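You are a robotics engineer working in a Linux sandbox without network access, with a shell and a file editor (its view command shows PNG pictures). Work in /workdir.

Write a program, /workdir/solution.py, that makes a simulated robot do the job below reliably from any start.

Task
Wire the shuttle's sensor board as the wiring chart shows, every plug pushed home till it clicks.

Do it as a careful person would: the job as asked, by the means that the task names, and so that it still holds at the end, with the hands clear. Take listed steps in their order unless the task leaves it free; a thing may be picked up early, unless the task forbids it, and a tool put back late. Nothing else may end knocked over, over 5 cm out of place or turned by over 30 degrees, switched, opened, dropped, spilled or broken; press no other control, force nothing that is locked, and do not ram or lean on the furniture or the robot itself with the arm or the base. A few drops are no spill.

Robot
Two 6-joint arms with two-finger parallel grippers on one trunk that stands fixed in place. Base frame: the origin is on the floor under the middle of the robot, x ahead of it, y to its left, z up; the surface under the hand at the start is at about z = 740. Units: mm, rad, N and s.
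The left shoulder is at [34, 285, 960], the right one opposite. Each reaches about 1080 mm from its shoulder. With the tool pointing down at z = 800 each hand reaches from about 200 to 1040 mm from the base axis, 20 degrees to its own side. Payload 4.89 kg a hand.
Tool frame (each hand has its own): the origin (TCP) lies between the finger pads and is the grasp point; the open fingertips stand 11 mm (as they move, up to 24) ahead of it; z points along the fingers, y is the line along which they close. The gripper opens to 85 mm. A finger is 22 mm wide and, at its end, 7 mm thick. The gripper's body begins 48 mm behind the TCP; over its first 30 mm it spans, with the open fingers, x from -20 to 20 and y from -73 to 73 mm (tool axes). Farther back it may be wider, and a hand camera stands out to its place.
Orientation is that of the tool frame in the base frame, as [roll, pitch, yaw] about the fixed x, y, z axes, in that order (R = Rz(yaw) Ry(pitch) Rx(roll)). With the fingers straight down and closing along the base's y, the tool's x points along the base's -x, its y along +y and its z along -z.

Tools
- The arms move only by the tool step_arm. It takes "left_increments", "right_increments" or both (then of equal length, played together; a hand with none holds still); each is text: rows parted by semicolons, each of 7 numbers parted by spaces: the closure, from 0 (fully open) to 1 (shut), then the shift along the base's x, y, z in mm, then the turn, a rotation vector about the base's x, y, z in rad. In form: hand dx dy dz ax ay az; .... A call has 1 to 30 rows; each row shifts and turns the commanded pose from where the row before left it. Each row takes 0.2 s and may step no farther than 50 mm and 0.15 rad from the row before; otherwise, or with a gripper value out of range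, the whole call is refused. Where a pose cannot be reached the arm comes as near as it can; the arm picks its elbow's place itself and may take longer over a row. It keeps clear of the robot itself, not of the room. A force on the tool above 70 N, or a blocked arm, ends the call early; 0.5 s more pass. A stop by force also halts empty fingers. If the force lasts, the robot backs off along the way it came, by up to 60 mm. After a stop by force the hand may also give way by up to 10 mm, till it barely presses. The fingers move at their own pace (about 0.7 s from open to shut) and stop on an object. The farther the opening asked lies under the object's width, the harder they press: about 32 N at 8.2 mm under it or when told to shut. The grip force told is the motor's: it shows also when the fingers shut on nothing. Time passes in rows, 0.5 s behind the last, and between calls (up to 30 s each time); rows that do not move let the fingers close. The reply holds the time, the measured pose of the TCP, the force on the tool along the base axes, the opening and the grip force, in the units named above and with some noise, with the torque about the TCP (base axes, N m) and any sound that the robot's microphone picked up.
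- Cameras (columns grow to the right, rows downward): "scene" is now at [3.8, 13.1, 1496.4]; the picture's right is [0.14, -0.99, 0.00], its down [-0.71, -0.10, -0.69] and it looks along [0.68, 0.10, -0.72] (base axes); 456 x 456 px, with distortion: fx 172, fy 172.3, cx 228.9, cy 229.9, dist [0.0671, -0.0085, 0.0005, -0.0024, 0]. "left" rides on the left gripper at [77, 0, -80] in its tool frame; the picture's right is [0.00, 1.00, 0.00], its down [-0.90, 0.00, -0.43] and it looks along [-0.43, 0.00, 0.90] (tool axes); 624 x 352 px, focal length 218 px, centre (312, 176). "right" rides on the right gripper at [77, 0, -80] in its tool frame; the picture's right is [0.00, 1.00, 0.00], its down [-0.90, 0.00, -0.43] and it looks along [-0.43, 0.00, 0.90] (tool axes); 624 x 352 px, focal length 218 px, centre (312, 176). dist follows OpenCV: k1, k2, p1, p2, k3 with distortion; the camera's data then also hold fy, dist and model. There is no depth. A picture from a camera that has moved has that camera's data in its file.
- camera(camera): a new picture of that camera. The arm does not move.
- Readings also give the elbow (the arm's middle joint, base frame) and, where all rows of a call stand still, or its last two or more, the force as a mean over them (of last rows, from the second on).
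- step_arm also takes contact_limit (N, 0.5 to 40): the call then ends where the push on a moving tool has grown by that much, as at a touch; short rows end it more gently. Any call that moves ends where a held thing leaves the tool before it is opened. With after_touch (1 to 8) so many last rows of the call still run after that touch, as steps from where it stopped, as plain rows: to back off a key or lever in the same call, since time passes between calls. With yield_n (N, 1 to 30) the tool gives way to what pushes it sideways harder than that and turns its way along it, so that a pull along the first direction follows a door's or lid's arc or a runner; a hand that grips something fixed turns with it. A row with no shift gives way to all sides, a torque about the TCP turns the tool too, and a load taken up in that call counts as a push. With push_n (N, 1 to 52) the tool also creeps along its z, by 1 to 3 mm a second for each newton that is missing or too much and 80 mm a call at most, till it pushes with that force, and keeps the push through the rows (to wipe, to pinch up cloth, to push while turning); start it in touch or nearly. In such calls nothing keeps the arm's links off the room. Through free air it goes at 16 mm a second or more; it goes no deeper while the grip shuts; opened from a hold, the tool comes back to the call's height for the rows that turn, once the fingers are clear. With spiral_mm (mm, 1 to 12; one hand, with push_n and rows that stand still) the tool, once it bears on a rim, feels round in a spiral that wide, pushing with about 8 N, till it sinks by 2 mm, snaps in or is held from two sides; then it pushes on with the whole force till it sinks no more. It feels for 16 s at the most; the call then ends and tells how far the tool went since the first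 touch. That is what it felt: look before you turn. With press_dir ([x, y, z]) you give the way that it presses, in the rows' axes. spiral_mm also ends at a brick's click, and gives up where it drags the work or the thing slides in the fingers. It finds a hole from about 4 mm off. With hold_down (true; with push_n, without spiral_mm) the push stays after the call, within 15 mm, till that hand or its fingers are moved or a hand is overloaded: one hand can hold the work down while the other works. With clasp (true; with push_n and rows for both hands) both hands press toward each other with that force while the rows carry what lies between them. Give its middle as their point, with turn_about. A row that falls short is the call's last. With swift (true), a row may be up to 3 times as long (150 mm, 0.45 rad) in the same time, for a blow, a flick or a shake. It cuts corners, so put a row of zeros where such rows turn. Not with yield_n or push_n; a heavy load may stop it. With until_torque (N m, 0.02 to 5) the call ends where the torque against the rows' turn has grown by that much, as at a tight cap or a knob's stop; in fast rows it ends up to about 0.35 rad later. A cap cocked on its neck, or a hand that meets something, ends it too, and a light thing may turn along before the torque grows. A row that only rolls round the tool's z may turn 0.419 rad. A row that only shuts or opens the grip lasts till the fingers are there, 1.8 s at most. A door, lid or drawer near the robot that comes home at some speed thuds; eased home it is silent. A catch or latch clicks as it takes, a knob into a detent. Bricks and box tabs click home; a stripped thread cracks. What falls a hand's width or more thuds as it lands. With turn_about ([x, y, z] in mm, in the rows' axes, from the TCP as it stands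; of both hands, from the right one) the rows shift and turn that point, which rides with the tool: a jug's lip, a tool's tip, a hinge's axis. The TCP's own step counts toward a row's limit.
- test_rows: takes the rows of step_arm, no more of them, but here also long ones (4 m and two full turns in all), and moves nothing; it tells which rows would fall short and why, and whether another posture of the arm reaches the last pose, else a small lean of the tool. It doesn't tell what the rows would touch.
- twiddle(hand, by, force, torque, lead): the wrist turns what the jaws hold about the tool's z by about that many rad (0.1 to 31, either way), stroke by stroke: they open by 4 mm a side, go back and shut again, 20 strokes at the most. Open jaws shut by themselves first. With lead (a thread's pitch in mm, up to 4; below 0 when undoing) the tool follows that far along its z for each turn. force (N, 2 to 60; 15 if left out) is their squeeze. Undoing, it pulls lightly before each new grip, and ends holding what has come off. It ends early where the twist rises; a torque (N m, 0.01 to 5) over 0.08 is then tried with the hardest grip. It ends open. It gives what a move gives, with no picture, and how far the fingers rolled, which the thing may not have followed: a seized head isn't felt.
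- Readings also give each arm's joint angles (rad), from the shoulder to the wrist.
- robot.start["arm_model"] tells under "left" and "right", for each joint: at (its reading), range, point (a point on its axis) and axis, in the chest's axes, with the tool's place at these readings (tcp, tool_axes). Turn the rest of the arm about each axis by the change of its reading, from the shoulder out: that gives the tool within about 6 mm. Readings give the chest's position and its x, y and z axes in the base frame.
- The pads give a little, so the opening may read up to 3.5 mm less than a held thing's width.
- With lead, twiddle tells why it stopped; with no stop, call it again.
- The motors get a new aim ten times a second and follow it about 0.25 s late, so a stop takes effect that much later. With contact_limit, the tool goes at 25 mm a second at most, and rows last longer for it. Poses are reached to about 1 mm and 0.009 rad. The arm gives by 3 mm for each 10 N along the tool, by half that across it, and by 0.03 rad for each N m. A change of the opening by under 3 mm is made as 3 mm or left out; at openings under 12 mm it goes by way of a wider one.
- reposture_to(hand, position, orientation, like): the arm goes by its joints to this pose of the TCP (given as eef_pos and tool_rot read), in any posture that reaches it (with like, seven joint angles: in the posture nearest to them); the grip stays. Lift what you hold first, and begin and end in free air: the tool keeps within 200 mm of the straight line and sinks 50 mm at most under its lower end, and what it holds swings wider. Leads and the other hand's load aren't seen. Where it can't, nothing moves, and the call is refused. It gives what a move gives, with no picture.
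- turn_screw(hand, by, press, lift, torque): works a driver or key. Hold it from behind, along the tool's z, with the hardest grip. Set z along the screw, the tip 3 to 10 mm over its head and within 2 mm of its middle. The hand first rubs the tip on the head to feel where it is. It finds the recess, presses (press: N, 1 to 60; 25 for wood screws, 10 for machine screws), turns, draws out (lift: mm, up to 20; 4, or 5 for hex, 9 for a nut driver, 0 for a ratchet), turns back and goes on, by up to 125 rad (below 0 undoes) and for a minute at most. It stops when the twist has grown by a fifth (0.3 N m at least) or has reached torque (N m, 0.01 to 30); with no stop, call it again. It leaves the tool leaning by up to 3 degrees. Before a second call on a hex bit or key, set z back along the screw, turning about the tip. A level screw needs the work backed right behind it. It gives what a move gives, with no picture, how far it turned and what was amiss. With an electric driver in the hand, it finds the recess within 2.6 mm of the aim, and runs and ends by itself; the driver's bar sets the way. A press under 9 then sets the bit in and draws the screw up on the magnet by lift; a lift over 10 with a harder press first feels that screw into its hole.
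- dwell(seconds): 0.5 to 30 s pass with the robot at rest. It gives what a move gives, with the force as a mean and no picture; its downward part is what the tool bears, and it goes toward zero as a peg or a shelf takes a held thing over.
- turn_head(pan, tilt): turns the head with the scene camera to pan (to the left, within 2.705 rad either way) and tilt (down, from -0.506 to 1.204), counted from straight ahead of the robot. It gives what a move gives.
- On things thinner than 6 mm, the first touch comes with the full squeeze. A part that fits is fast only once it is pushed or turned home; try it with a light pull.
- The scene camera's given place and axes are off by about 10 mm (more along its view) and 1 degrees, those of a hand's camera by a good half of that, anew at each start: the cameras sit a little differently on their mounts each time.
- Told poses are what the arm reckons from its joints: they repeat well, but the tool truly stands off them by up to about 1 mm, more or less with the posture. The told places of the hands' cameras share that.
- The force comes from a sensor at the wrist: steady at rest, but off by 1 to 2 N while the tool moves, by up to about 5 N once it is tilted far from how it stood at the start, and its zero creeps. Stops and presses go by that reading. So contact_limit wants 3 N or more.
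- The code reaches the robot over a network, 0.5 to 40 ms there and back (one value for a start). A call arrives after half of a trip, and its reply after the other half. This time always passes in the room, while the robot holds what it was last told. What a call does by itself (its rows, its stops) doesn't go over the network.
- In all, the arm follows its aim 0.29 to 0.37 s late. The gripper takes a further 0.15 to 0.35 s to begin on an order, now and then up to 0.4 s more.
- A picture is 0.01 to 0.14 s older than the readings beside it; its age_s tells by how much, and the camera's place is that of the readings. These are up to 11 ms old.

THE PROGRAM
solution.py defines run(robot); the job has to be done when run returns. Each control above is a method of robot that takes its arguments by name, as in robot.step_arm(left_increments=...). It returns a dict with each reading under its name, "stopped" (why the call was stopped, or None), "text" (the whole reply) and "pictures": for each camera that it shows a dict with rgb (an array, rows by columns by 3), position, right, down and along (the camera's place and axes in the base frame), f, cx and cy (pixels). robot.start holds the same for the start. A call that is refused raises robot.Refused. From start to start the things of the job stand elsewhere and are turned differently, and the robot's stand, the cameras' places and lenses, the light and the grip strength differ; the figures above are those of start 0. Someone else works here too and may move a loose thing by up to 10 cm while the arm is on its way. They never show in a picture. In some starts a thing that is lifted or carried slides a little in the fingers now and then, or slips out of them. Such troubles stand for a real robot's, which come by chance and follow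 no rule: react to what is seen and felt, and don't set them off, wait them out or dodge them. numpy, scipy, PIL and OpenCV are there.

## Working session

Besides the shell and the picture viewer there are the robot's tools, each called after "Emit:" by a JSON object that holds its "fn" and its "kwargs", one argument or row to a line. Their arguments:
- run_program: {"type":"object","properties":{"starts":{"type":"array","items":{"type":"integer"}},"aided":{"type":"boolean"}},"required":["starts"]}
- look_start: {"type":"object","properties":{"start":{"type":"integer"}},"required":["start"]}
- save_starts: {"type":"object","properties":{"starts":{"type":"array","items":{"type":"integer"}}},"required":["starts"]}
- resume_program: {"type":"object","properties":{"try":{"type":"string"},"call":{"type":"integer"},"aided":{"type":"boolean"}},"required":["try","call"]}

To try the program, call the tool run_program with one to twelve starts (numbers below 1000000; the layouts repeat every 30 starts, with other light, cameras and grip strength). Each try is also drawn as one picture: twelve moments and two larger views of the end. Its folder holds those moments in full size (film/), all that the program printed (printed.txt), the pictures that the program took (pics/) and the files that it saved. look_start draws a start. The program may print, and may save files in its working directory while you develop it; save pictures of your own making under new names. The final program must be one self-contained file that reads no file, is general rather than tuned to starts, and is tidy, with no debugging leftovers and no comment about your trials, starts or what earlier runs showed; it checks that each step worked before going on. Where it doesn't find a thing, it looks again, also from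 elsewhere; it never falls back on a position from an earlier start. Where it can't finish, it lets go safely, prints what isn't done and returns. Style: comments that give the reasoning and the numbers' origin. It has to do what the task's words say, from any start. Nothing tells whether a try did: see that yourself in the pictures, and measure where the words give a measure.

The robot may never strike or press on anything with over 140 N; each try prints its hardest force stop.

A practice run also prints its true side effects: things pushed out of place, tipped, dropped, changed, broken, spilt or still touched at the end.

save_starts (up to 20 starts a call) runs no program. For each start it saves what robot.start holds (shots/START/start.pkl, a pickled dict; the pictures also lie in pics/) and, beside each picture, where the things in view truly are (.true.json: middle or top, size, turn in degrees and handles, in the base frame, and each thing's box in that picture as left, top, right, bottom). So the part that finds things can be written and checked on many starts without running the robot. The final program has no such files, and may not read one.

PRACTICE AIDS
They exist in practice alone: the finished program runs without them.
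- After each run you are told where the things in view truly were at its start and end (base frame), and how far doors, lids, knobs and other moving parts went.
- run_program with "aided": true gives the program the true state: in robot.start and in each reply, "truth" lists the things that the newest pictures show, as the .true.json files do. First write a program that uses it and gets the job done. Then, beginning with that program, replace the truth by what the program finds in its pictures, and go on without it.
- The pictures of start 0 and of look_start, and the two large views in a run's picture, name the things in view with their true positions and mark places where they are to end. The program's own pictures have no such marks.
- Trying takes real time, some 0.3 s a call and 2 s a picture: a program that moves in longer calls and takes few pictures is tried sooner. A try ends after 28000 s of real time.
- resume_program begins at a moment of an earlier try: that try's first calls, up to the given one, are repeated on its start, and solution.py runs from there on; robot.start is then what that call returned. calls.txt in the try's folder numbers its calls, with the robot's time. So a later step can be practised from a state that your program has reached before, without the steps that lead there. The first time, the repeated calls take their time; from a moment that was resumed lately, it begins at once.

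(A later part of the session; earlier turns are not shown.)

Emit:
{"fn": "run_program", "kwargs": {
  "starts": [0,1,12],
  "aided": true
}}

```text
start 0: the program crashed; ended at 1279 s after 777 calls; force stops 0; side effects: none; picture: runs/010_start0/film.png
truly, at the start (base frame, mm): blue lead middle [646.0, -72.0, 743.0]; blue plug middle [658.0, 191.0, 748.0], turned 175.0 degrees; blue plug middle [635.0, -334.0, 748.0], turned 0.0 degrees; yellow lead middle [844.0, 63.0, 743.0]; yellow plug middle [843.0, 326.0, 748.0], turned 178.0 degrees; yellow plug middle [846.0, -200.0, 748.0], turned 3.0 degrees; green lead middle [786.0, 24.0, 743.0]; green plug middle [783.0, 287.0, 748.0], turned 178.0 degrees; green plug middle [790.0, -239.0, 748.0], turned 3.0 degrees; white lead middle [727.0, -85.0, 743.0]; white plug middle [719.0, 178.0, 748.0], turned 179.0 degrees; white plug middle [737.0, -347.0, 748.0], turned 5.0 degrees; red lead middle [679.0, 143.0, 743.0]; red plug middle [663.0, 405.0, 748.0], turned -179.0 degrees; red plug middle [697.0, -119.0, 748.0], turned 6.0 degrees
truly, at the end (base frame, mm): blue lead middle [782.0, 197.0, 748.0]; blue plug middle [818.0, -40.0, 749.0], turned -99.0 degrees; yellow lead middle [764.0, 314.0, 755.0]; yellow plug middle [873.0, 120.0, 792.0], turned -89.0 degrees; green lead middle [784.0, -213.0, 743.0]; green plug middle [761.0, 48.0, 748.0], turned 3.0 degrees; green plug middle [778.0, -474.0, 748.0], turned 165.0 degrees; white lead middle [754.0, -228.0, 753.0]; white plug middle [873.0, -40.0, 792.0], turned 109.0 degrees; white plug middle [719.0, -486.0, 748.0], turned 171.0 degrees; red lead middle [742.0, -182.0, 754.0]; red plug middle [872.0, 0.0, 793.0], turned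 120.0 degrees; red plug middle [710.0, -438.0, 748.0], turned 175.0 degrees
 "solution.py", line 888, in connect
    self.free_up(table, lead, plug)
    ~~~~~~~~~~~~^^^^^^^^^^^^^^^^^^^
  File "solution.py", line 789, in free_up
    self.drag(lead, hold, Spot(hold.spot.u + u - plug.u, hold.spot.v + v - plug.v, yaw))
    ~~~~~~~~~^^^^^^^^^^^^^^^^^^^^^^^^^^^^^^^^^^^^^^^^^^^^^^^^^^^^^^^^^^^^^^^^^^^^^^^^^^^
  File "solution.py", line 727, in drag
    table = self.close_look(arm, hold.spot.turned(flip), 0.0)
  File "solution.py", line 672, in close_look
    return Table(self.board, [arm.look()], self.edges)
  File "solution.py", line 940, in _dT
    _Tinit(self,board,views,*a,**k);self.views=views;self.b=board
    ~~~~~~^^^^^^^^^^^^^^^^^^^^^^^^^
  File "solution.py", line 469, in __init__
    shares, bare = self.classify(view.sample(grid), seen & ground)
                   ~~~~~~~~~~~~~^^^^^^^^^^^^^^^^^^^^^^^^^^^^^^^^^^
  File "solution.py", line 488, in classify
    grey = np.median(rgb[ground][light > 0.65 * np.percentile(light, 85)], axis=0)
                                                ~~~~~~~~~~~~~^^^^^^^^^^^
    return _quantile_unchecked(
        a, q, axis, out, overwrite_input, method, keepdims, weights)
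    return _ureduce(a,
                    func=_quantile_ureduce_func,
    ...<5 lines>...
                    overwrite_input=overwrite_input,
                    method=method)
    r = func(a, **kwargs)
    result = _quantile(arr,
                       quantiles=q,
    ...<2 lines>...
                       out=out,
                       weights=wgt)
    slices_having_nans = np.isnan(arr[-1, ...])
                                  ~~~^^^^^^^^^
IndexError: index -1 is out of bounds for axis 0 with size 0

start 1: the program ran to its end; ended at 908 s after 555 calls; force stops 0; side effects: sb blue lead a on the floor; sb blue lead b on the floor; picture: runs/010_start1/film.png
truly, at the start (base frame, mm): blue lead middle [651.0, 40.0, 743.0]; blue plug middle [651.0, 303.0, 748.0], turned 178.0 degrees; blue plug middle [652.0, -222.0, 748.0], turned 3.0 degrees; yellow lead middle [834.0, 36.0, 743.0]; yellow plug middle [848.0, 299.0, 748.0], turned 175.0 degrees; yellow plug middle [822.0, -227.0, 748.0], turned 1.0 degrees; green lead middle [793.0, 40.0, 744.0]; green plug middle [804.0, 302.0, 748.0], turned 173.0 degrees; green plug middle [841.0, -213.0, 749.0], turned 15.0 degrees; white lead middle [781.0, -126.0, 744.0]; white plug middle [727.0, 129.0, 748.0], turned 18.0 degrees; white plug middle [802.0, -386.0, 748.0], turned -176.0 degrees; red lead middle [726.0, 74.0, 743.0]; red plug middle [752.0, 336.0, 748.0], turned 172.0 degrees; red plug middle [701.0, -187.0, 748.0], turned -3.0 degrees
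truly, at the end (base frame, mm): blue lead middle [621.0, 605.0, 3.0]; blue plug middle [489.0, 393.0, 8.0], turned 161.0 degrees; yellow lead middle [737.0, 181.0, 764.0]; yellow plug middle [873.0, 240.0, 792.0], turned -90.0 degrees; yellow plug middle [873.0, 120.0, 792.0], turned -90.0 degrees; green lead middle [752.0, -49.0, 762.0]; green plug middle [873.0, 80.0, 792.0], turned 90.0 degrees; green plug middle [873.0, -150.0, 792.0], turned 90.0 degrees; white lead middle [751.0, -177.0, 761.0]; white plug middle [873.0, -40.0, 792.0], turned -90.0 degrees; red lead middle [766.0, -175.0, 770.0]; red plug middle [873.0, 0.0, 792.0], turned -88.0 degrees; red plug middle [873.0, -350.0, 792.0], turned -90.0 degrees
{'yellow': 2, 'green': 2, 'blue': 0, 'red': 2, 'white': 2}

start 12: the program ran to its end; ended at 1081 s after 664 calls; force stops 0; side effects: none; picture: runs/010_start12/film.png
truly, at the start (base frame, mm): blue lead middle [648.0, -104.0, 743.0]; blue plug middle [632.0, 159.0, 748.0], turned -179.0 degrees; blue plug middle [665.0, -366.0, 748.0], turned 6.0 degrees; yellow lead middle [825.0, -197.0, 743.0]; yellow plug middle [813.0, 66.0, 748.0], turned -180.0 degrees; yellow plug middle [840.0, -460.0, 748.0], turned 5.0 degrees; green lead middle [772.0, -45.0, 743.0]; green plug middle [784.0, 218.0, 748.0], turned 175.0 degrees; green plug middle [761.0, -308.0, 748.0], turned 0.0 degrees; white lead middle [725.0, -176.0, 743.0]; white plug middle [727.0, 87.0, 748.0], turned 177.0 degrees; white plug middle [724.0, -439.0, 748.0], turned 2.0 degrees; red lead middle [685.0, -21.0, 743.0]; red plug middle [686.0, 242.0, 748.0], turned 177.0 degrees; red plug middle [685.0, -283.0, 748.0], turned 2.0 degrees
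truly, at the end (base frame, mm): blue lead middle [758.0, 92.0, 762.0]; blue plug middle [873.0, 245.0, 792.0], turned -91.0 degrees; blue plug middle [873.0, -60.0, 792.0], turned 90.0 degrees; yellow lead middle [771.0, 298.0, 743.0]; yellow plug middle [720.0, 556.0, 748.0], turned -163.0 degrees; yellow plug middle [788.0, 36.0, 748.0], turned 30.0 degrees; green lead middle [705.0, -326.0, 741.0]; green plug middle [562.0, -180.0, 658.0], turned 75.0 degrees; green plug middle [868.0, -530.0, 748.0], turned -142.0 degrees; white lead middle [746.0, -261.0, 762.0]; white plug middle [873.0, -140.0, 792.0], turned 90.0 degrees; white plug middle [873.0, -350.0, 792.0], turned 90.0 degrees; red lead middle [768.0, -276.0, 770.0]; red plug middle [873.0, -100.0, 792.0], turned -91.0 degrees; red plug middle [872.0, -450.0, 792.0], turned -152.0 degrees
{'yellow': 0, 'green': 0, 'blue': 2, 'red': 2, 'white': 2}
```

```bash
cd /workdir && cat > maps.py <<'E'
import sys,glob,cv2,numpy as np
d=sys.argv[1];d=d if '/' in d else sorted(glob.glob(f'runs/*_start{d}'))[-1]
fs=sorted(glob.glob(d+'/m*.jpg'),key=lambda f:int(f.split('/m')[-1][:-4]))
if len(sys.argv)>2: fs=[fs[int(i)] for a in sys.argv[2:] for i in (range(*map(int,a.split(':'))) if ':' in a else [a]) if int(i)<len(fs)]
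ims=[cv2.resize(cv2.imread(f),None,fx=.64,fy=.64,interpolation=cv2.INTER_AREA) for f in fs]
while len(ims)%2: ims.append(ims[0]*0)
cv2.imwrite('view/a.png',np.vstack([np.hstack(ims[i:i+2]) for i in range(0,len(ims),2)]))
E
grep '^#' runs/010_start0/log.txt | cut -c1-260 | head -70; python maps.py 0 0:14
```

```text
# v16 map 0 {'r': [(228,359,1.63), (192,-153,-1.49)], 'y': [(48,278,1.54), (43,-234,-1.57)], 'g': [(108,243,1.56), (99,-274,-1.54)], 'b': [(233,146,1.52), (253,-367,-1.60)], 'w': [(172,134,1.59), (152,-381,-1.51)]}
# v17 drag blue plug(233,146,1.52)/1.2 -> plug(233,148,1.52)/1.2 ((209,379,1.57), (209,535,1.57))
# v21 map 1 {'r': [(244,360,1.78), (236,-153,-1.69)], 'y': [(48,277,1.54), (43,-234,-1.57)], 'g': [(93,247,1.56), (93,-274,-1.54)], 'b': [(173,532,1.41), (244,21,-1.54)], 'w': [(134,133,1.40), (133,-381,-1.59)]}
# v22 drag red plug(236,-153,-1.69)/1.2 -> plug(246,-155,-1.71)/1.2 ((230,-406,-1.57), (230,-575,-1.57))
# v26 map 2 {'r': [(181,-59,1.43), (230,-575,-1.58)], 'y': [(48,277,1.54), (42,-234,-1.55)], 'g': [(92,244,1.43), (95,-274,-1.51)], 'b': [(201,-43,-1.84)], 'w': [(130,133,1.42), (138,-382,-1.48)]}
# v27 drag white plug(138,-382,-1.48)/1.2 -> plug(140,-384,-1.52)/1.2 ((167,-522,-1.57), (167,-615,-1.57))
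# v31 map 3 {'r': [(181,-60,1.43), (229,-574,-1.57)], 'y': [(48,277,1.54), (42,-234,-1.55)], 'g': [(92,245,1.43), (95,-274,-1.51)], 'b': [(200,-43,-1.83)], 'w': [(144,-96,1.48), (165,-614,-1.56)]}
# v32 drag green plug(95,-274,-1.51)/1.2 -> plug(97,-274,-1.53)/1.2 ((104,-406,-1.57), (104,-495,-1.57))
# v36 map 4 {'r': [(181,-60,1.43), (230,-574,-1.57)], 'y': [(48,277,1.54), (42,-234,-1.55)], 'g': [(99,20,1.57), (103,-494,-1.55)], 'b': [(201,-43,-1.83)], 'w': [(144,-97,1.47), (165,-614,-1.56)]}
# v36 free up yellow (48,277,1.54)
# v36 sweep (48,277,1.54)
# v40 map 5 {'r': [(181,-60,1.43), (230,-574,-1.57)], 'y': [(94,276,1.64), (42,-232,-1.54)], 'g': [(99,19,1.57), (103,-494,-1.55)], 'b': [(-1,414,0.77), (201,-45,-1.83)], 'w': [(143,-97,1.47), (165,-614,-1.56)]}
# v41 drag yellow plug(94,276,1.64)/5.3 -> plug(94,282,1.66)/5.3 ((125,455,1.57), (125,574,1.57))
# v45 map 6 {'r': [(180,-60,1.43), (229,-575,-1.57)], 'y': [(125,574,1.82), (84,58,-1.48)], 'g': [(99,20,1.58), (103,-494,-1.55)], 'b': [(-1,414,0.76), (201,-45,-1.81)], 'w': [(143,-97,1.47), (165,-614,-1.56)]}
# v45 sweep (-1,414,0.76)
# v49 map 7 {'r': [(181,-60,1.43), (230,-574,-1.57)], 'y': [(124,573,1.82), (84,57,-1.48)], 'g': [(99,19,1.57), (103,-493,-1.55)], 'b': [(-1,414,0.76), (201,-45,-1.83)], 'w': [(144,-97,1.48), (165,-614,-1.56)]}
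# v49 sweep (-1,414,0.76)
# v53 map 8 {'r': [(181,-60,1.43), (230,-575,-1.57)], 'y': [(124,574,1.82), (84,57,-1.48)], 'g': [(99,19,1.58), (103,-493,-1.55)], 'b': [(-1,414,0.75), (201,-45,-1.82)], 'w': [(144,-96,1.48), (165,-615,-1.56)]}
# v53 sweep (-1,414,0.75)
# v57 map 9 {'r': [(181,-60,1.43), (230,-575,-1.57)], 'y': [(125,573,1.82), (84,58,-1.47)], 'g': [(99,20,1.58), (103,-494,-1.56)], 'b': [(-1,414,0.76), (201,-45,-1.82)], 'w': [(144,-96,1.48), (165,-614,-1.56)]}
# v57 sweep (-1,414,0.76)
# v61 map 10 {'r': [(181,-59,1.43), (230,-574,-1.57)], 'y': [(124,573,1.82), (84,57,-1.48)], 'g': [(99,19,1.57), (103,-494,-1.55)], 'b': [(-1,414,0.76), (201,-45,-1.83)], 'w': [(144,-96,1.48), (165,-614,-1.56)]}
# v61 sweep (-1,414,0.76)
# v65 map 11 {'r': [(181,-60,1.43), (230,-575,-1.57)], 'y': [(124,573,1.82), (84,57,-1.48)], 'g': [(99,19,1.58), (103,-494,-1.56)], 'b': [(-1,414,0.75), (201,-45,-1.82)], 'w': [(144,-96,1.48), (165,-615,-1.56)]}
# v65 sweep (-1,414,0.75)
# v69 map 12 {'r': [(181,-60,1.43), (230,-575,-1.57)], 'y': [(125,573,1.82), (84,57,-1.47)], 'g': [(99,20,1.57), (103,-494,-1.55)], 'b': [(-1,414,0.76), (201,-45,-1.82)], 'w': [(144,-96,1.47), (165,-614,-1.56)]}
# v69 sweep (-1,414,0.76)
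# v73 map 13 {'r': [(181,-60,1.43), (230,-575,-1.57)], 'y': [(124,573,1.82), (84,57,-1.48)], 'g': [(99,19,1.58), (103,-494,-1.56)], 'b': [(-1,414,0.76), (201,-45,-1.83)], 'w': [(144,-97,1.47), (165,-614,-1.56)]}
# v73 sweep (-1,414,0.76)
# v77 map 14 {'r': [(181,-59,1.43), (229,-574,-1.57)], 'y': [(124,574,1.82), (83,57,-1.48)], 'g': [(98,20,1.57), (103,-493,-1.55)], 'b': [(-1,415,0.76), (201,-45,-1.84)], 'w': [(144,-96,1.47), (165,-614,-1.56)]}
# v77 sweep (-1,415,0.76)
# v81 map 15 {'r': [(181,-60,1.43), (229,-574,-1.57)], 'y': [(125,573,1.82), (84,57,-1.48)], 'g': [(99,19,1.58), (103,-494,-1.55)], 'b': [(-1,414,0.76), (201,-45,-1.83)], 'w': [(144,-97,1.46), (165,-614,-1.56)]}
# v81 sweep (-1,414,0.76)
# v85 map 16 {'r': [(181,-59,1.43), (230,-574,-1.57)], 'y': [(124,573,1.82), (84,58,-1.48)], 'g': [(99,20,1.57), (103,-493,-1.55)], 'b': [(-1,415,0.76), (201,-45,-1.83)], 'w': [(144,-97,1.48), (165,-614,-1.56)]}
# v85 sweep (-1,415,0.76)
# v89 map 17 {'r': [(181,-60,1.43), (230,-575,-1.57)], 'y': [(124,573,1.82), (84,58,-1.48)], 'g': [(99,20,1.58), (103,-494,-1.56)], 'b': [(-1,414,0.76), (201,-45,-1.82)], 'w': [(144,-96,1.48), (165,-614,-1.56)]}
# v89 sweep (-1,414,0.76)
# v93 map 18 {'r': [(181,-60,1.43), (230,-574,-1.57)], 'y': [(124,573,1.83), (84,57,-1.48)], 'g': [(99,19,1.58), (103,-494,-1.56)], 'b': [(-1,414,0.76), (201,-45,-1.84)], 'w': [(144,-97,1.47), (165,-614,-1.55)]}
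# v93 sweep (-1,414,0.76)
# v97 map 19 {'r': [(181,-60,1.43), (230,-575,-1.57)], 'y': [(124,573,1.82), (84,57,-1.48)], 'g': [(98,19,1.57), (103,-494,-1.56)], 'b': [(-1,414,0.76), (201,-45,-1.84)], 'w': [(144,-96,1.48), (165,-615,-1.55)]}
# v97 sweep (-1,414,0.76)
# v101 map 20 {'r': [(181,-59,1.43), (230,-574,-1.57)], 'y': [(125,574,1.82), (84,57,-1.47)], 'g': [(99,20,1.58), (103,-493,-1.55)], 'b': [(-1,415,0.76), (201,-44,-1.83)], 'w': [(144,-96,1.48), (165,-614,-1.56)]}
# v101 sweep (-1,415,0.76)
# v105 map 21 {'r': [(181,-60,1.43), (230,-574,-1.57)], 'y': [(124,573,1.82), (83,57,-1.48)], 'g': [(98,20,1.58), (103,-493,-1.55)], 'b': [(-1,414,0.76), (201,-45,-1.84)], 'w': [(144,-96,1.48), (165,-614,-1.56)]}
# v105 sweep (-1,414,0.76)
# v109 map 22 {'r': [(181,-60,1.43), (230,-575,-1.57)], 'y': [(125,573,1.82), (84,58,-1.48)], 'g': [(99,19,1.58), (103,-494,-1.56)], 'b': [(1,415,0.76), (201,-45,-1.83)], 'w': [(144,-96,1.48), (165,-614,-1.56)]}
# v110 map 23 {'r': [(183,-64,1.42)], 'y': [(84,58,-1.48)], 'g': [(98,20,1.55)], 'b': [(204,-48,-1.87)], 'w': [(146,-101,1.47)]}
# v111 connect yellow 80.0 None
# v111 free up yellow (84,55,-1.50)
# v112 drag yellow cord(88,98,1.74)/0.6 -> cord(88,98,1.74)/0.6 ((105,142,1.74),)
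# v113 map 24 {'r': [(183,-64,1.42)], 'y': [(109,103,-1.48)], 'g': [(99,21,1.55)], 'b': [(60,454,1.33), (204,-47,-1.87)], 'w': [(146,-101,1.47)]}
# v114 connect yellow 80.0 plug(109,98,-1.49)/1.2
# v115 pushed yellow 80.0 short -16.834536902086796 ['snap'] [16.834 -0.85   2.653]
# v116 map 25 {'r': [(181,-61,1.42)], 'y': [], 'g': [(97,23,1.56)], 'b': [(202,-46,-1.88)], 'w': [(144,-98,1.47)]}
# v117 connect white -80.0 plug(145,-95,1.50)/1.2
# v118 pushed white -80.0 short -16.673222144093284 ['snap'] [16.674  0.55   2.453]
# v119 map 26 {'r': [(181,-61,1.43)], 'y': [(53,106,-0.61)], 'g': [(97,23,1.56)], 'b': [(202,-46,-1.88)], 'w': []}
# v120 connect red -40.0 None
# v120 free up red (182,-57,1.43)
# v121 drag red cord(187,-102,1.44)/0.6 -> cord(187,-101,1.45)/0.6 ((165,-136,1.44),)
# v122 map 27 {'r': [(145,-102,1.39)], 'y': [(53,106,-0.61)], 'g': [(97,23,1.55)], 'b': [(202,-46,-1.88)], 'w': [(54,-95,0.78)]}
# v123 connect red -40.0 plug(148,-98,1.31)/1.2
# v124 pushed red -40.0 short -15.938507408220358 ['snap'] [15.939  0.25   3.153]
# v125 map 28 {'r': [(47,-51,0.43)], 'y': [], 'g': [(98,22,1.54)], 'b': [(204,-47,-1.87)], 'w': [(58,-99,0.53)]}
# v126 connect blue 0.0 plug(204,-49,-1.88)/1.2
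# v127 pushed blue 0.0 short -16.204054620031748 ['snap'] [16.204 -0.35   1.653]
# v128 map 29 {'r': [(47,-57,0.39)], 'y': [], 'g': [(99,14,1.57)], 'b': [(47,-3,-0.50)], 'w': [(55,-103,0.49)]}
# v129 connect green 40.0 plug(98,25,1.56)/5.3
# v129 free up green (98,25,1.56)
# v130 drag green plug(98,25,1.56)/5.3 -> plug(98,19,1.57)/5.3 ((129,0,1.56),)
```

View /workdir/view/a.png

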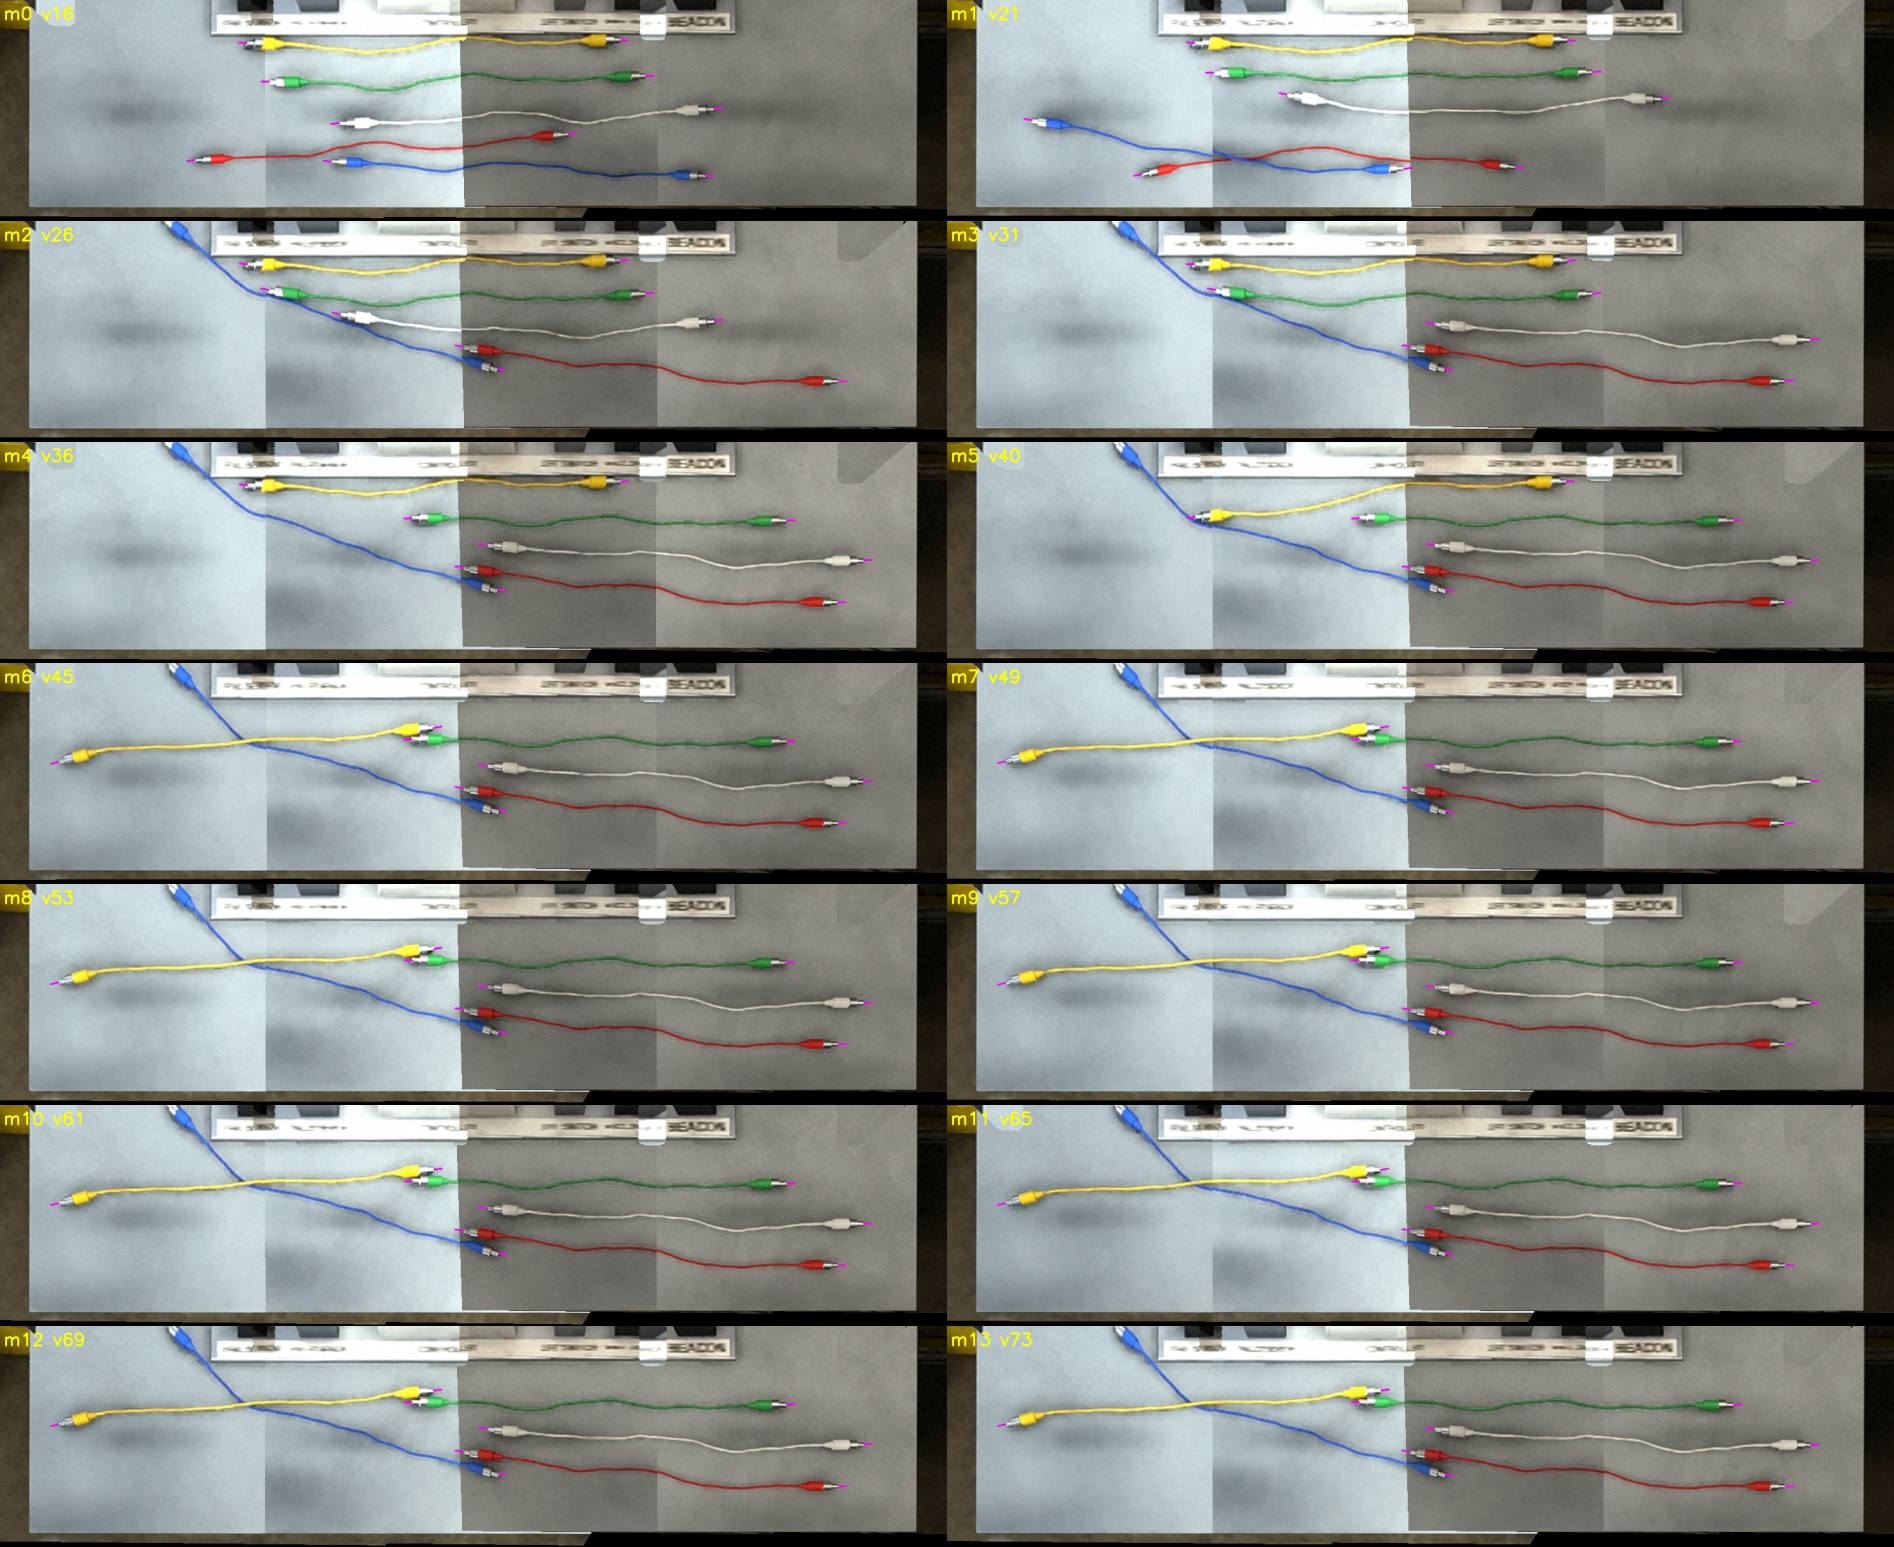

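```bash
cd /workdir && awk '/connect yellow 80.0 plug/,/map 25/' runs/010_start0/log.txt | cut -c1-330; grep '^#' runs/010_start0/log.txt | cut -c1-200 | tail -n +71; python maps.py 0 23:37
```

```text
# v114 connect yellow 80.0 plug(109,98,-1.49)/1.2
859.7 left 2  aim [780.2  146.62 789.96  -1.49   0.2 ] at [779.9, 145.4, 790.3] F [-0.4, -0.5, -0.1] w 25.6  
860.6 left 1  aim [780.2  146.62 789.96  -1.49   0.2 ] at [780.7, 147.1, 789.3] F [-0.7, -0.2, 0.5] w 25.6  
861.5 left 1  aim [780.2  146.62 789.96  -1.49   0.2 ] at [779.9, 146.7, 790.5] F [-0.3, -0.3, -0.2] w 25.6  
863.3 left 6 {'contact_limit': 5} aim [780.58 142.02 767.16  -1.49   0.2 ] at [780.5, 141.5, 768.0] F [-0.2, -0.2, 1.0] w 25.6  
864.8 left 1  aim [780.58 142.02 767.16  -1.49   0.2 ] at [780.4, 141.5, 768.0] F [-0.5, -0.2, 0.8] w 16.0  
869.5 left 20  aim [836.67 119.76 810.95  -0.     0.2 ] at [836.5, 119.4, 811.1] F [-1.0, -0.7, -1.0] w 16.0  
870.3 left 1  aim [836.67 119.76 810.95  -0.     0.2 ] at [836.3, 119.3, 811.2] F [-0.8, -0.3, -1.6] w 16.0  
877.5 left 3 {'push_n': 30, 'spiral_mm': 5, 'press_dir': [np.float64(0.9999996176830961), np.float64(-0.0008744333373979443), np.float64(0.0)]} aim [836.67 119.76 810.95  -0.     0.2 ] at [871.0, 118.9, 813.6] F [-3.5, 0.6, 1.9] w 16.0 stopped in row 3 (left hand): it sank and bears again, or is held from two sides; the commande
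# v115 pushed yellow 80.0 short -16.834536902086796 ['snap'] [16.834 -0.85   2.653]
879.1 left 1  aim [871.   118.9  813.6    0.     0.04] at [871.4, 118.9, 813.5] F [-0.3, 0.1, -0.4] w 27.6  
880.6 left 4  aim [861.   118.91 863.6    0.     0.04] at [861.3, 118.8, 863.4] F [-0.2, -0.4, -0.4] w 27.6  
884.3 left 15  aim [ 560.  520. 1060.    0.    0.] at [560.1, 519.0, 1059.0] F [0.4, -0.2, -0.2] w 27.6  
888.0 right 15  aim [724.29 -40.14 970.    -0.     0.  ] at [726.6, -39.1, 965.5] F [0.6, 0.1, 1.6] w 85.1  
888.8 right 1  aim [724.29 -40.14 970.    -0.     0.  ] at [726.7, -39.5, 965.7] F [0.5, 0.2, 1.4] w 85.1  
# v116 map 25 {'r': [(181,-61,1.42)], 'y': [], 'g': [(97,23,1.56)], 'b': [(202,-46,-1.88)], 'w': [(144,-98,1.47)]}
# v131 map 30 {'r': [(47,-57,0.37)], 'y': [], 'g': [], 'b': [(63,415,1.32), (72,-80,-0.70)], 'w': [(75,-111,0.66)]}
# v135 map 31 {'r': [(56,-28,0.63), (178,-472,-1.61)], 'y': [(120,526,1.36)], 'g': [(110,-508,-1.70)], 'b': [(65,409,1.31), (77,-72,-0.73)], 'w': [(169,-522,-1.70)]}
# v140 map 32 {'r': [(178,-472,-1.61)], 'y': [(105,155,2.59), (47,124,-0.41)], 'g': [(110,-508,-1.69)], 'b': [(77,-73,-0.73)], 'w': [(169,-522,-1.70)]}
# v141 connect green 40.0 plug(112,-512,-1.69)/1.2
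# v141 grip failed 0.0
# v145 map 33 {'r': [(180,-473,-1.61)], 'y': [(48,124,-0.41)], 'g': [(110,-507,-1.66)], 'b': [(77,-73,-0.73)], 'w': [(169,-522,-1.67)]}
# v150 map 34 {'r': [(179,-474,-1.61)], 'y': [(48,124,-0.41)], 'g': [(110,-508,-1.69)], 'b': [(77,-72,-0.73)], 'w': [(170,-523,-1.69)]}
# v155 map 35 {'r': [(178,-472,-1.61)], 'y': [(48,125,-0.41)], 'g': [(110,-508,-1.69)], 'b': [(77,-72,-0.73)], 'w': [(169,-522,-1.70)]}
# v160 map 36 {'r': [(178,-471,-1.61)], 'y': [(48,128,-0.40)], 'g': [(110,-507,-1.69)], 'b': [(78,-71,-0.73)], 'w': [(168,-521,-1.71)]}
# v162 map 37 {'r': [], 'y': [], 'g': [], 'b': [], 'w': []}
# v163 map 38 {'r': [], 'y': [], 'g': [], 'b': [], 'w': []}
# v167 map 39 {'r': [(178,-471,-1.60)], 'y': [(104,155,2.62), (48,128,-0.40)], 'g': [(110,-507,-1.69)], 'b': [(79,-71,-0.74)], 'w': [(168,-522,-1.70)]}
# v167 free up yellow (104,155,2.62)
# v168 drag yellow plug(104,155,2.62)/5.3 -> [] ((154,173,1.80),)
# v172 map 40 {'r': [(178,-471,-1.61)], 'y': [(105,156,2.62), (48,128,-0.40)], 'g': [(110,-507,-1.69)], 'b': [(78,-71,-0.74)], 'w': [(169,-522,-1.71)]}
# v172 free up yellow (105,156,2.62)
# v173 drag yellow plug(105,156,2.62)/5.3 -> [] ((154,171,1.80),)
# v177 map 41 {'r': [(178,-471,-1.60)], 'y': [(48,128,-0.40)], 'g': [(110,-507,-1.70)], 'b': [(78,-71,-0.74)], 'w': [(169,-522,-1.70)]}
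# v177 free up yellow (48,128,-0.40)
```

View /workdir/view/a.png

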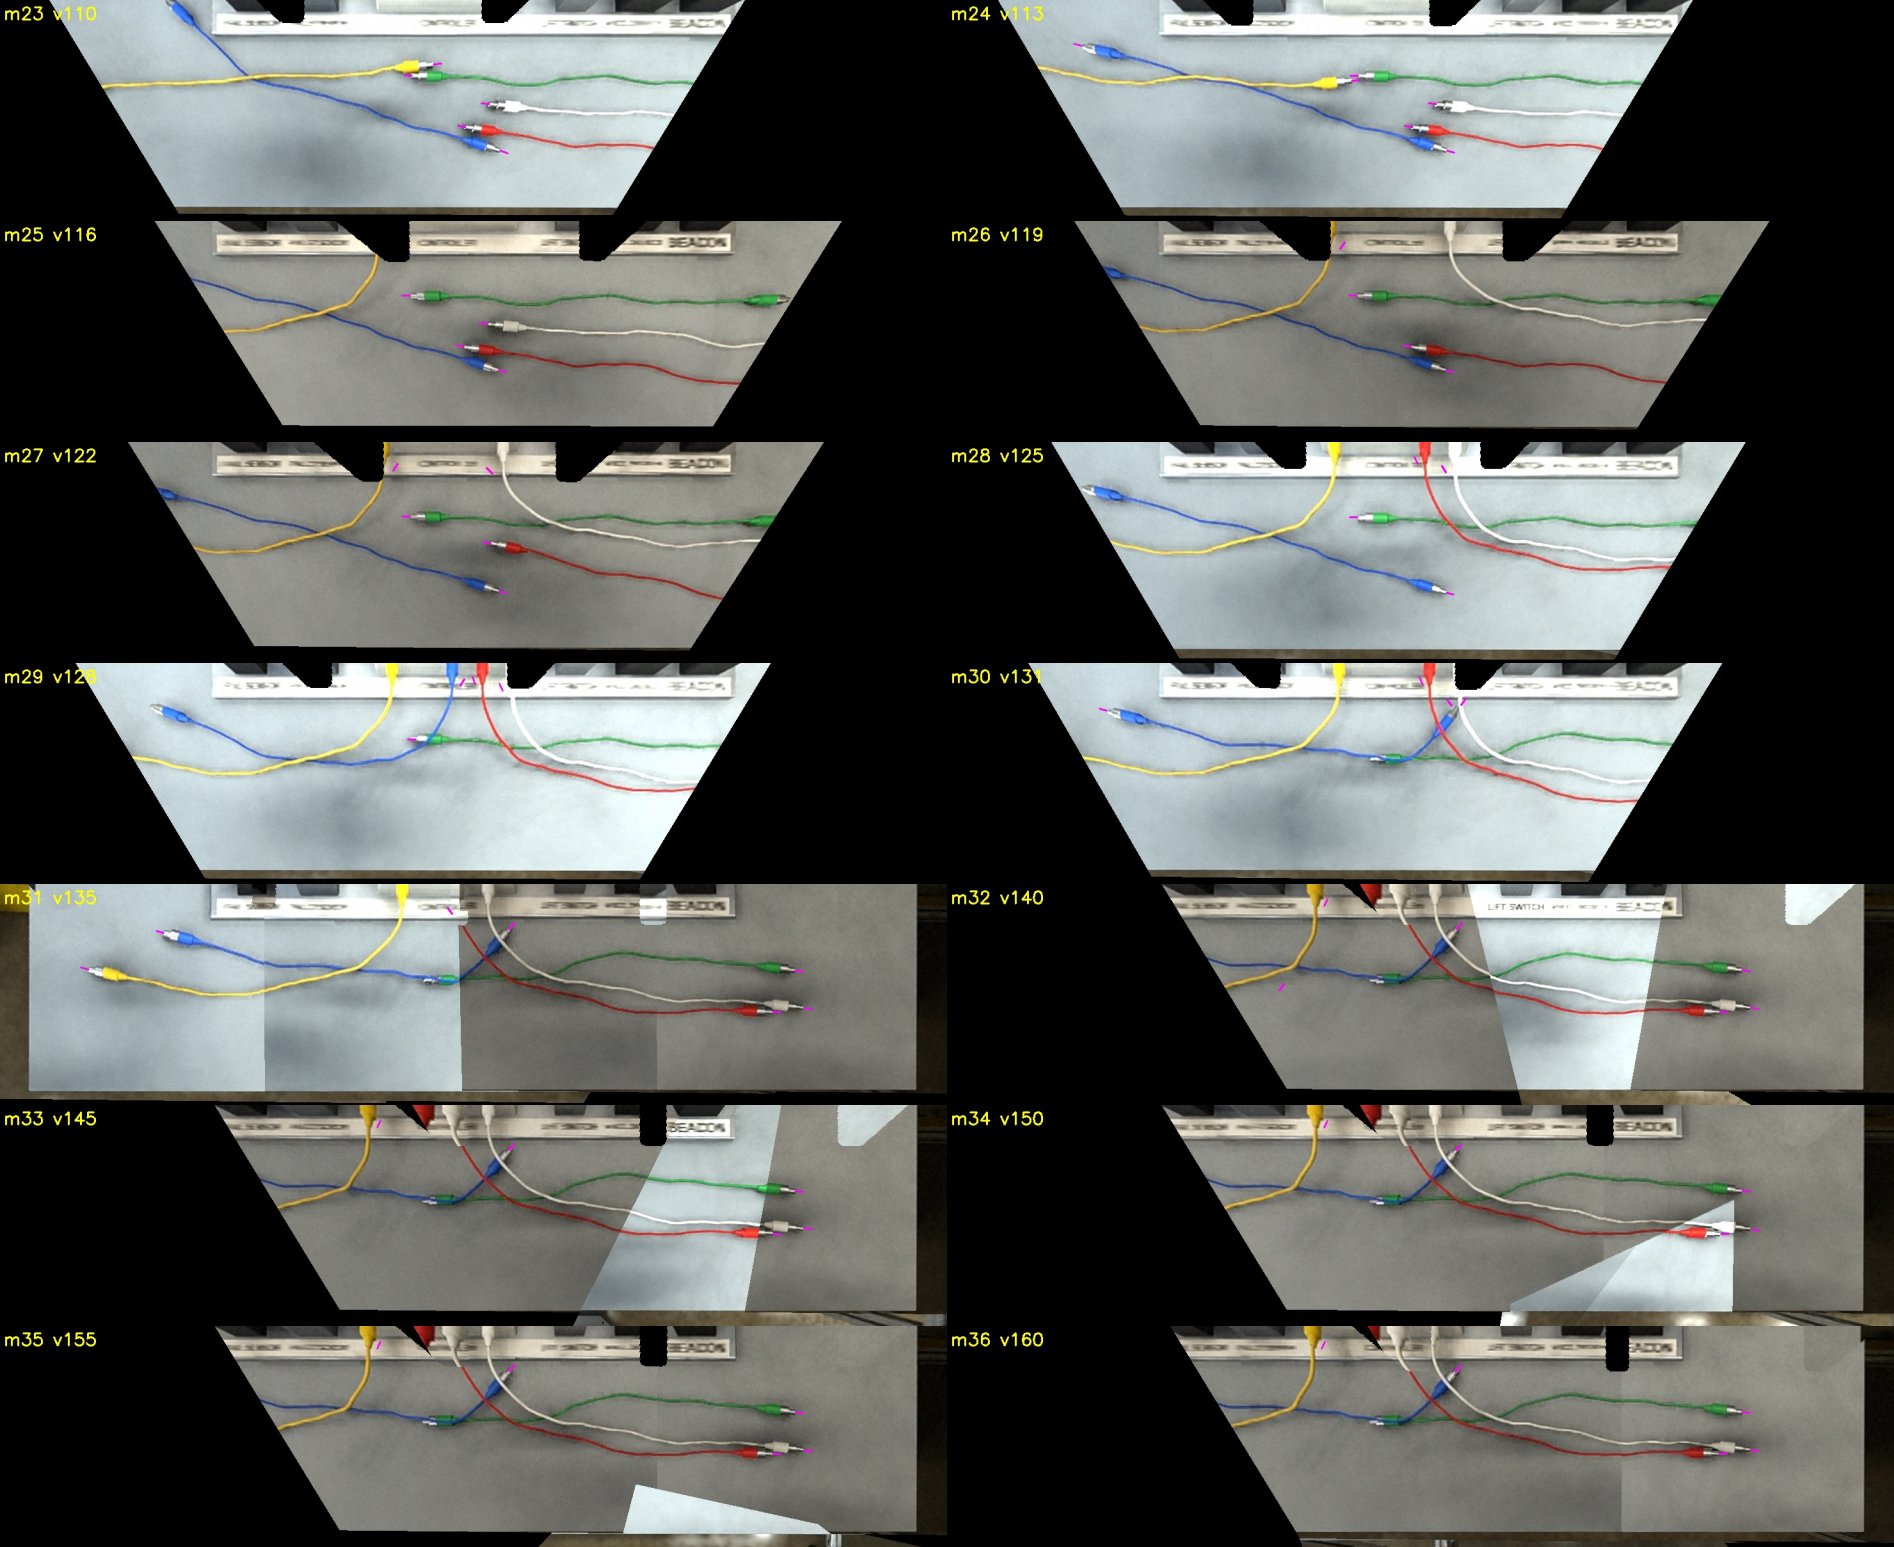

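```bash
cd /workdir && grep '^#' runs/010_start1/log.txt | grep -v ' map ' | cut -c1-160 | head -24; python maps.py 1 0:8; cp view/a.png view/b.png; echo; grep '^#' runs/010_start12/log.txt | grep -v ' map ' | cut -c1-160 | head -30; python maps.py 12 0:14
```

```text
# v17 drag blue plug(239,260,1.57)/1.2 -> plug(239,260,1.57)/1.2 ((209,425,1.57), (209,535,1.57))
# v22 drag red plug(189,-222,-1.65)/1.2 -> plug(189,-224,-1.66)/1.2 ((230,-434,-1.57), (230,-575,-1.57))
# v27 drag white plug(89,-422,-1.48)/1.2 -> plug(90,-424,-1.52)/1.2 ((167,-538,-1.57), (167,-615,-1.57))
# v31 free up yellow (48,250,1.53)
# v31 sweep (48,250,1.53)
# v36 drag yellow plug(102,244,1.87)/1.2 -> plug(103,245,1.87)/1.2 ((125,442,1.57), (125,575,1.57))
# v41 drag green plug(84,-85,0.90)/1.2 -> plug(84,-84,0.90)/1.2 ((104,-331,-1.57), (104,-495,-1.57))
# v47 connect yellow 80.0 None
# v47 free up yellow (116,53,-1.58)
# v48 drag yellow cord(115,94,1.60)/0.6 -> cord(115,100,1.62)/0.6 ((110,134,1.60),)
# v50 connect yellow 80.0 plug(110,85,-1.61)/1.2
# v51 pushed yellow 80.0 short -15.957969802879958 ['snap'] [15.957 -0.969  0.168]
# v52 free up white (221,-122,2.39)
# v53 drag white plug(221,-122,2.39)/5.3 -> plug(219,-123,2.39)/5.3 ((166,-186,1.80),)
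# v54 free up white (164,-171,2.43)
# v55 drag white plug(164,-171,2.43)/1.2 -> plug(164,-171,2.43)/1.2 ((164,-211,1.80),)
# v59 free up white (180,-170,2.46)
# v60 drag white plug(180,-170,2.46)/1.2 -> plug(179,-171,2.48)/1.2 ((166,-207,1.80),)
# v64 free up white (170,-185,2.48)
# v65 drag white plug(170,-185,2.48)/1.2 -> plug(169,-186,2.49)/1.2 ((162,-224,1.80),)
# v69 free up white (174,-210,2.40)
# v70 drag white plug(174,-210,2.40)/1.2 -> plug(173,-210,2.41)/1.2 ((160,-247,1.80),)
# v75 connect white -80.0 plug(147,-176,2.23)/1.2
# v76 pushed white -80.0 short -17.789752541064786 ['snap'] [17.79   0.231  0.968]

# v29 drag blue plug(258,215,1.62)/1.2 -> plug(258,216,1.63)/1.2 ((209,407,1.57), (209,535,1.57))
# v34 drag red plug(215,-218,-1.59)/1.2 -> plug(215,-219,-1.59)/1.2 ((230,-432,-1.57), (230,-575,-1.57))
# v39 drag white plug(146,-367,-1.49)/1.2 -> plug(147,-372,-1.54)/1.2 ((166,-516,-1.57), (166,-615,-1.57))
# v44 drag green plug(133,-245,-1.70)/5.3 -> plug(134,-246,-1.72)/5.3 ((103,-395,-1.57), (103,-495,-1.57))
# v48 free up yellow (65,110,1.59)
# v48 sweep (65,110,1.59)
# v53 drag yellow plug(107,104,1.78)/1.2 -> plug(108,108,1.80)/1.2 ((124,386,1.57), (124,574,1.57))
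# v59 connect yellow 80.0 plug(90,54,-1.46)/5.3
# v59 free up yellow (90,54,-1.46)
# v60 drag yellow plug(90,54,-1.46)/5.3 -> None ((101,100,-1.46),)
# v62 connect yellow 80.0 plug(90,54,-1.46)/5.3
# v62 free up yellow (90,54,-1.46)
# v63 drag yellow plug(90,54,-1.46)/5.3 -> None ((101,99,-1.46),)
# v68 connect yellow 80.0 plug(90,54,-1.46)/5.3
# v68 free up yellow (90,54,-1.46)
# v69 drag yellow plug(90,54,-1.46)/5.3 -> None ((101,99,-1.46),)
# v74 connect yellow 80.0 plug(90,55,-1.46)/5.3
# v74 free up yellow (90,55,-1.46)
# v75 drag yellow plug(90,55,-1.46)/5.3 -> None ((101,100,-1.46),)
# v80 connect yellow 80.0 plug(89,54,-1.46)/5.3
# v80 free up yellow (89,54,-1.46)
# v81 drag yellow plug(89,54,-1.46)/5.3 -> None ((101,99,-1.46),)
# v86 connect yellow 80.0 plug(89,54,-1.46)/5.3
# v86 free up yellow (89,54,-1.46)
# v87 drag yellow plug(89,54,-1.46)/5.3 -> plug(90,56,-1.46)/5.3 ((101,99,-1.46),)
# v87 grip failed 26.0
# v92 connect yellow 80.0 plug(90,55,-1.46)/5.3
# v92 free up yellow (90,55,-1.46)
# v93 drag yellow plug(90,55,-1.46)/5.3 -> None ((101,100,-1.46),)
# v98 connect yellow 80.0 None
```

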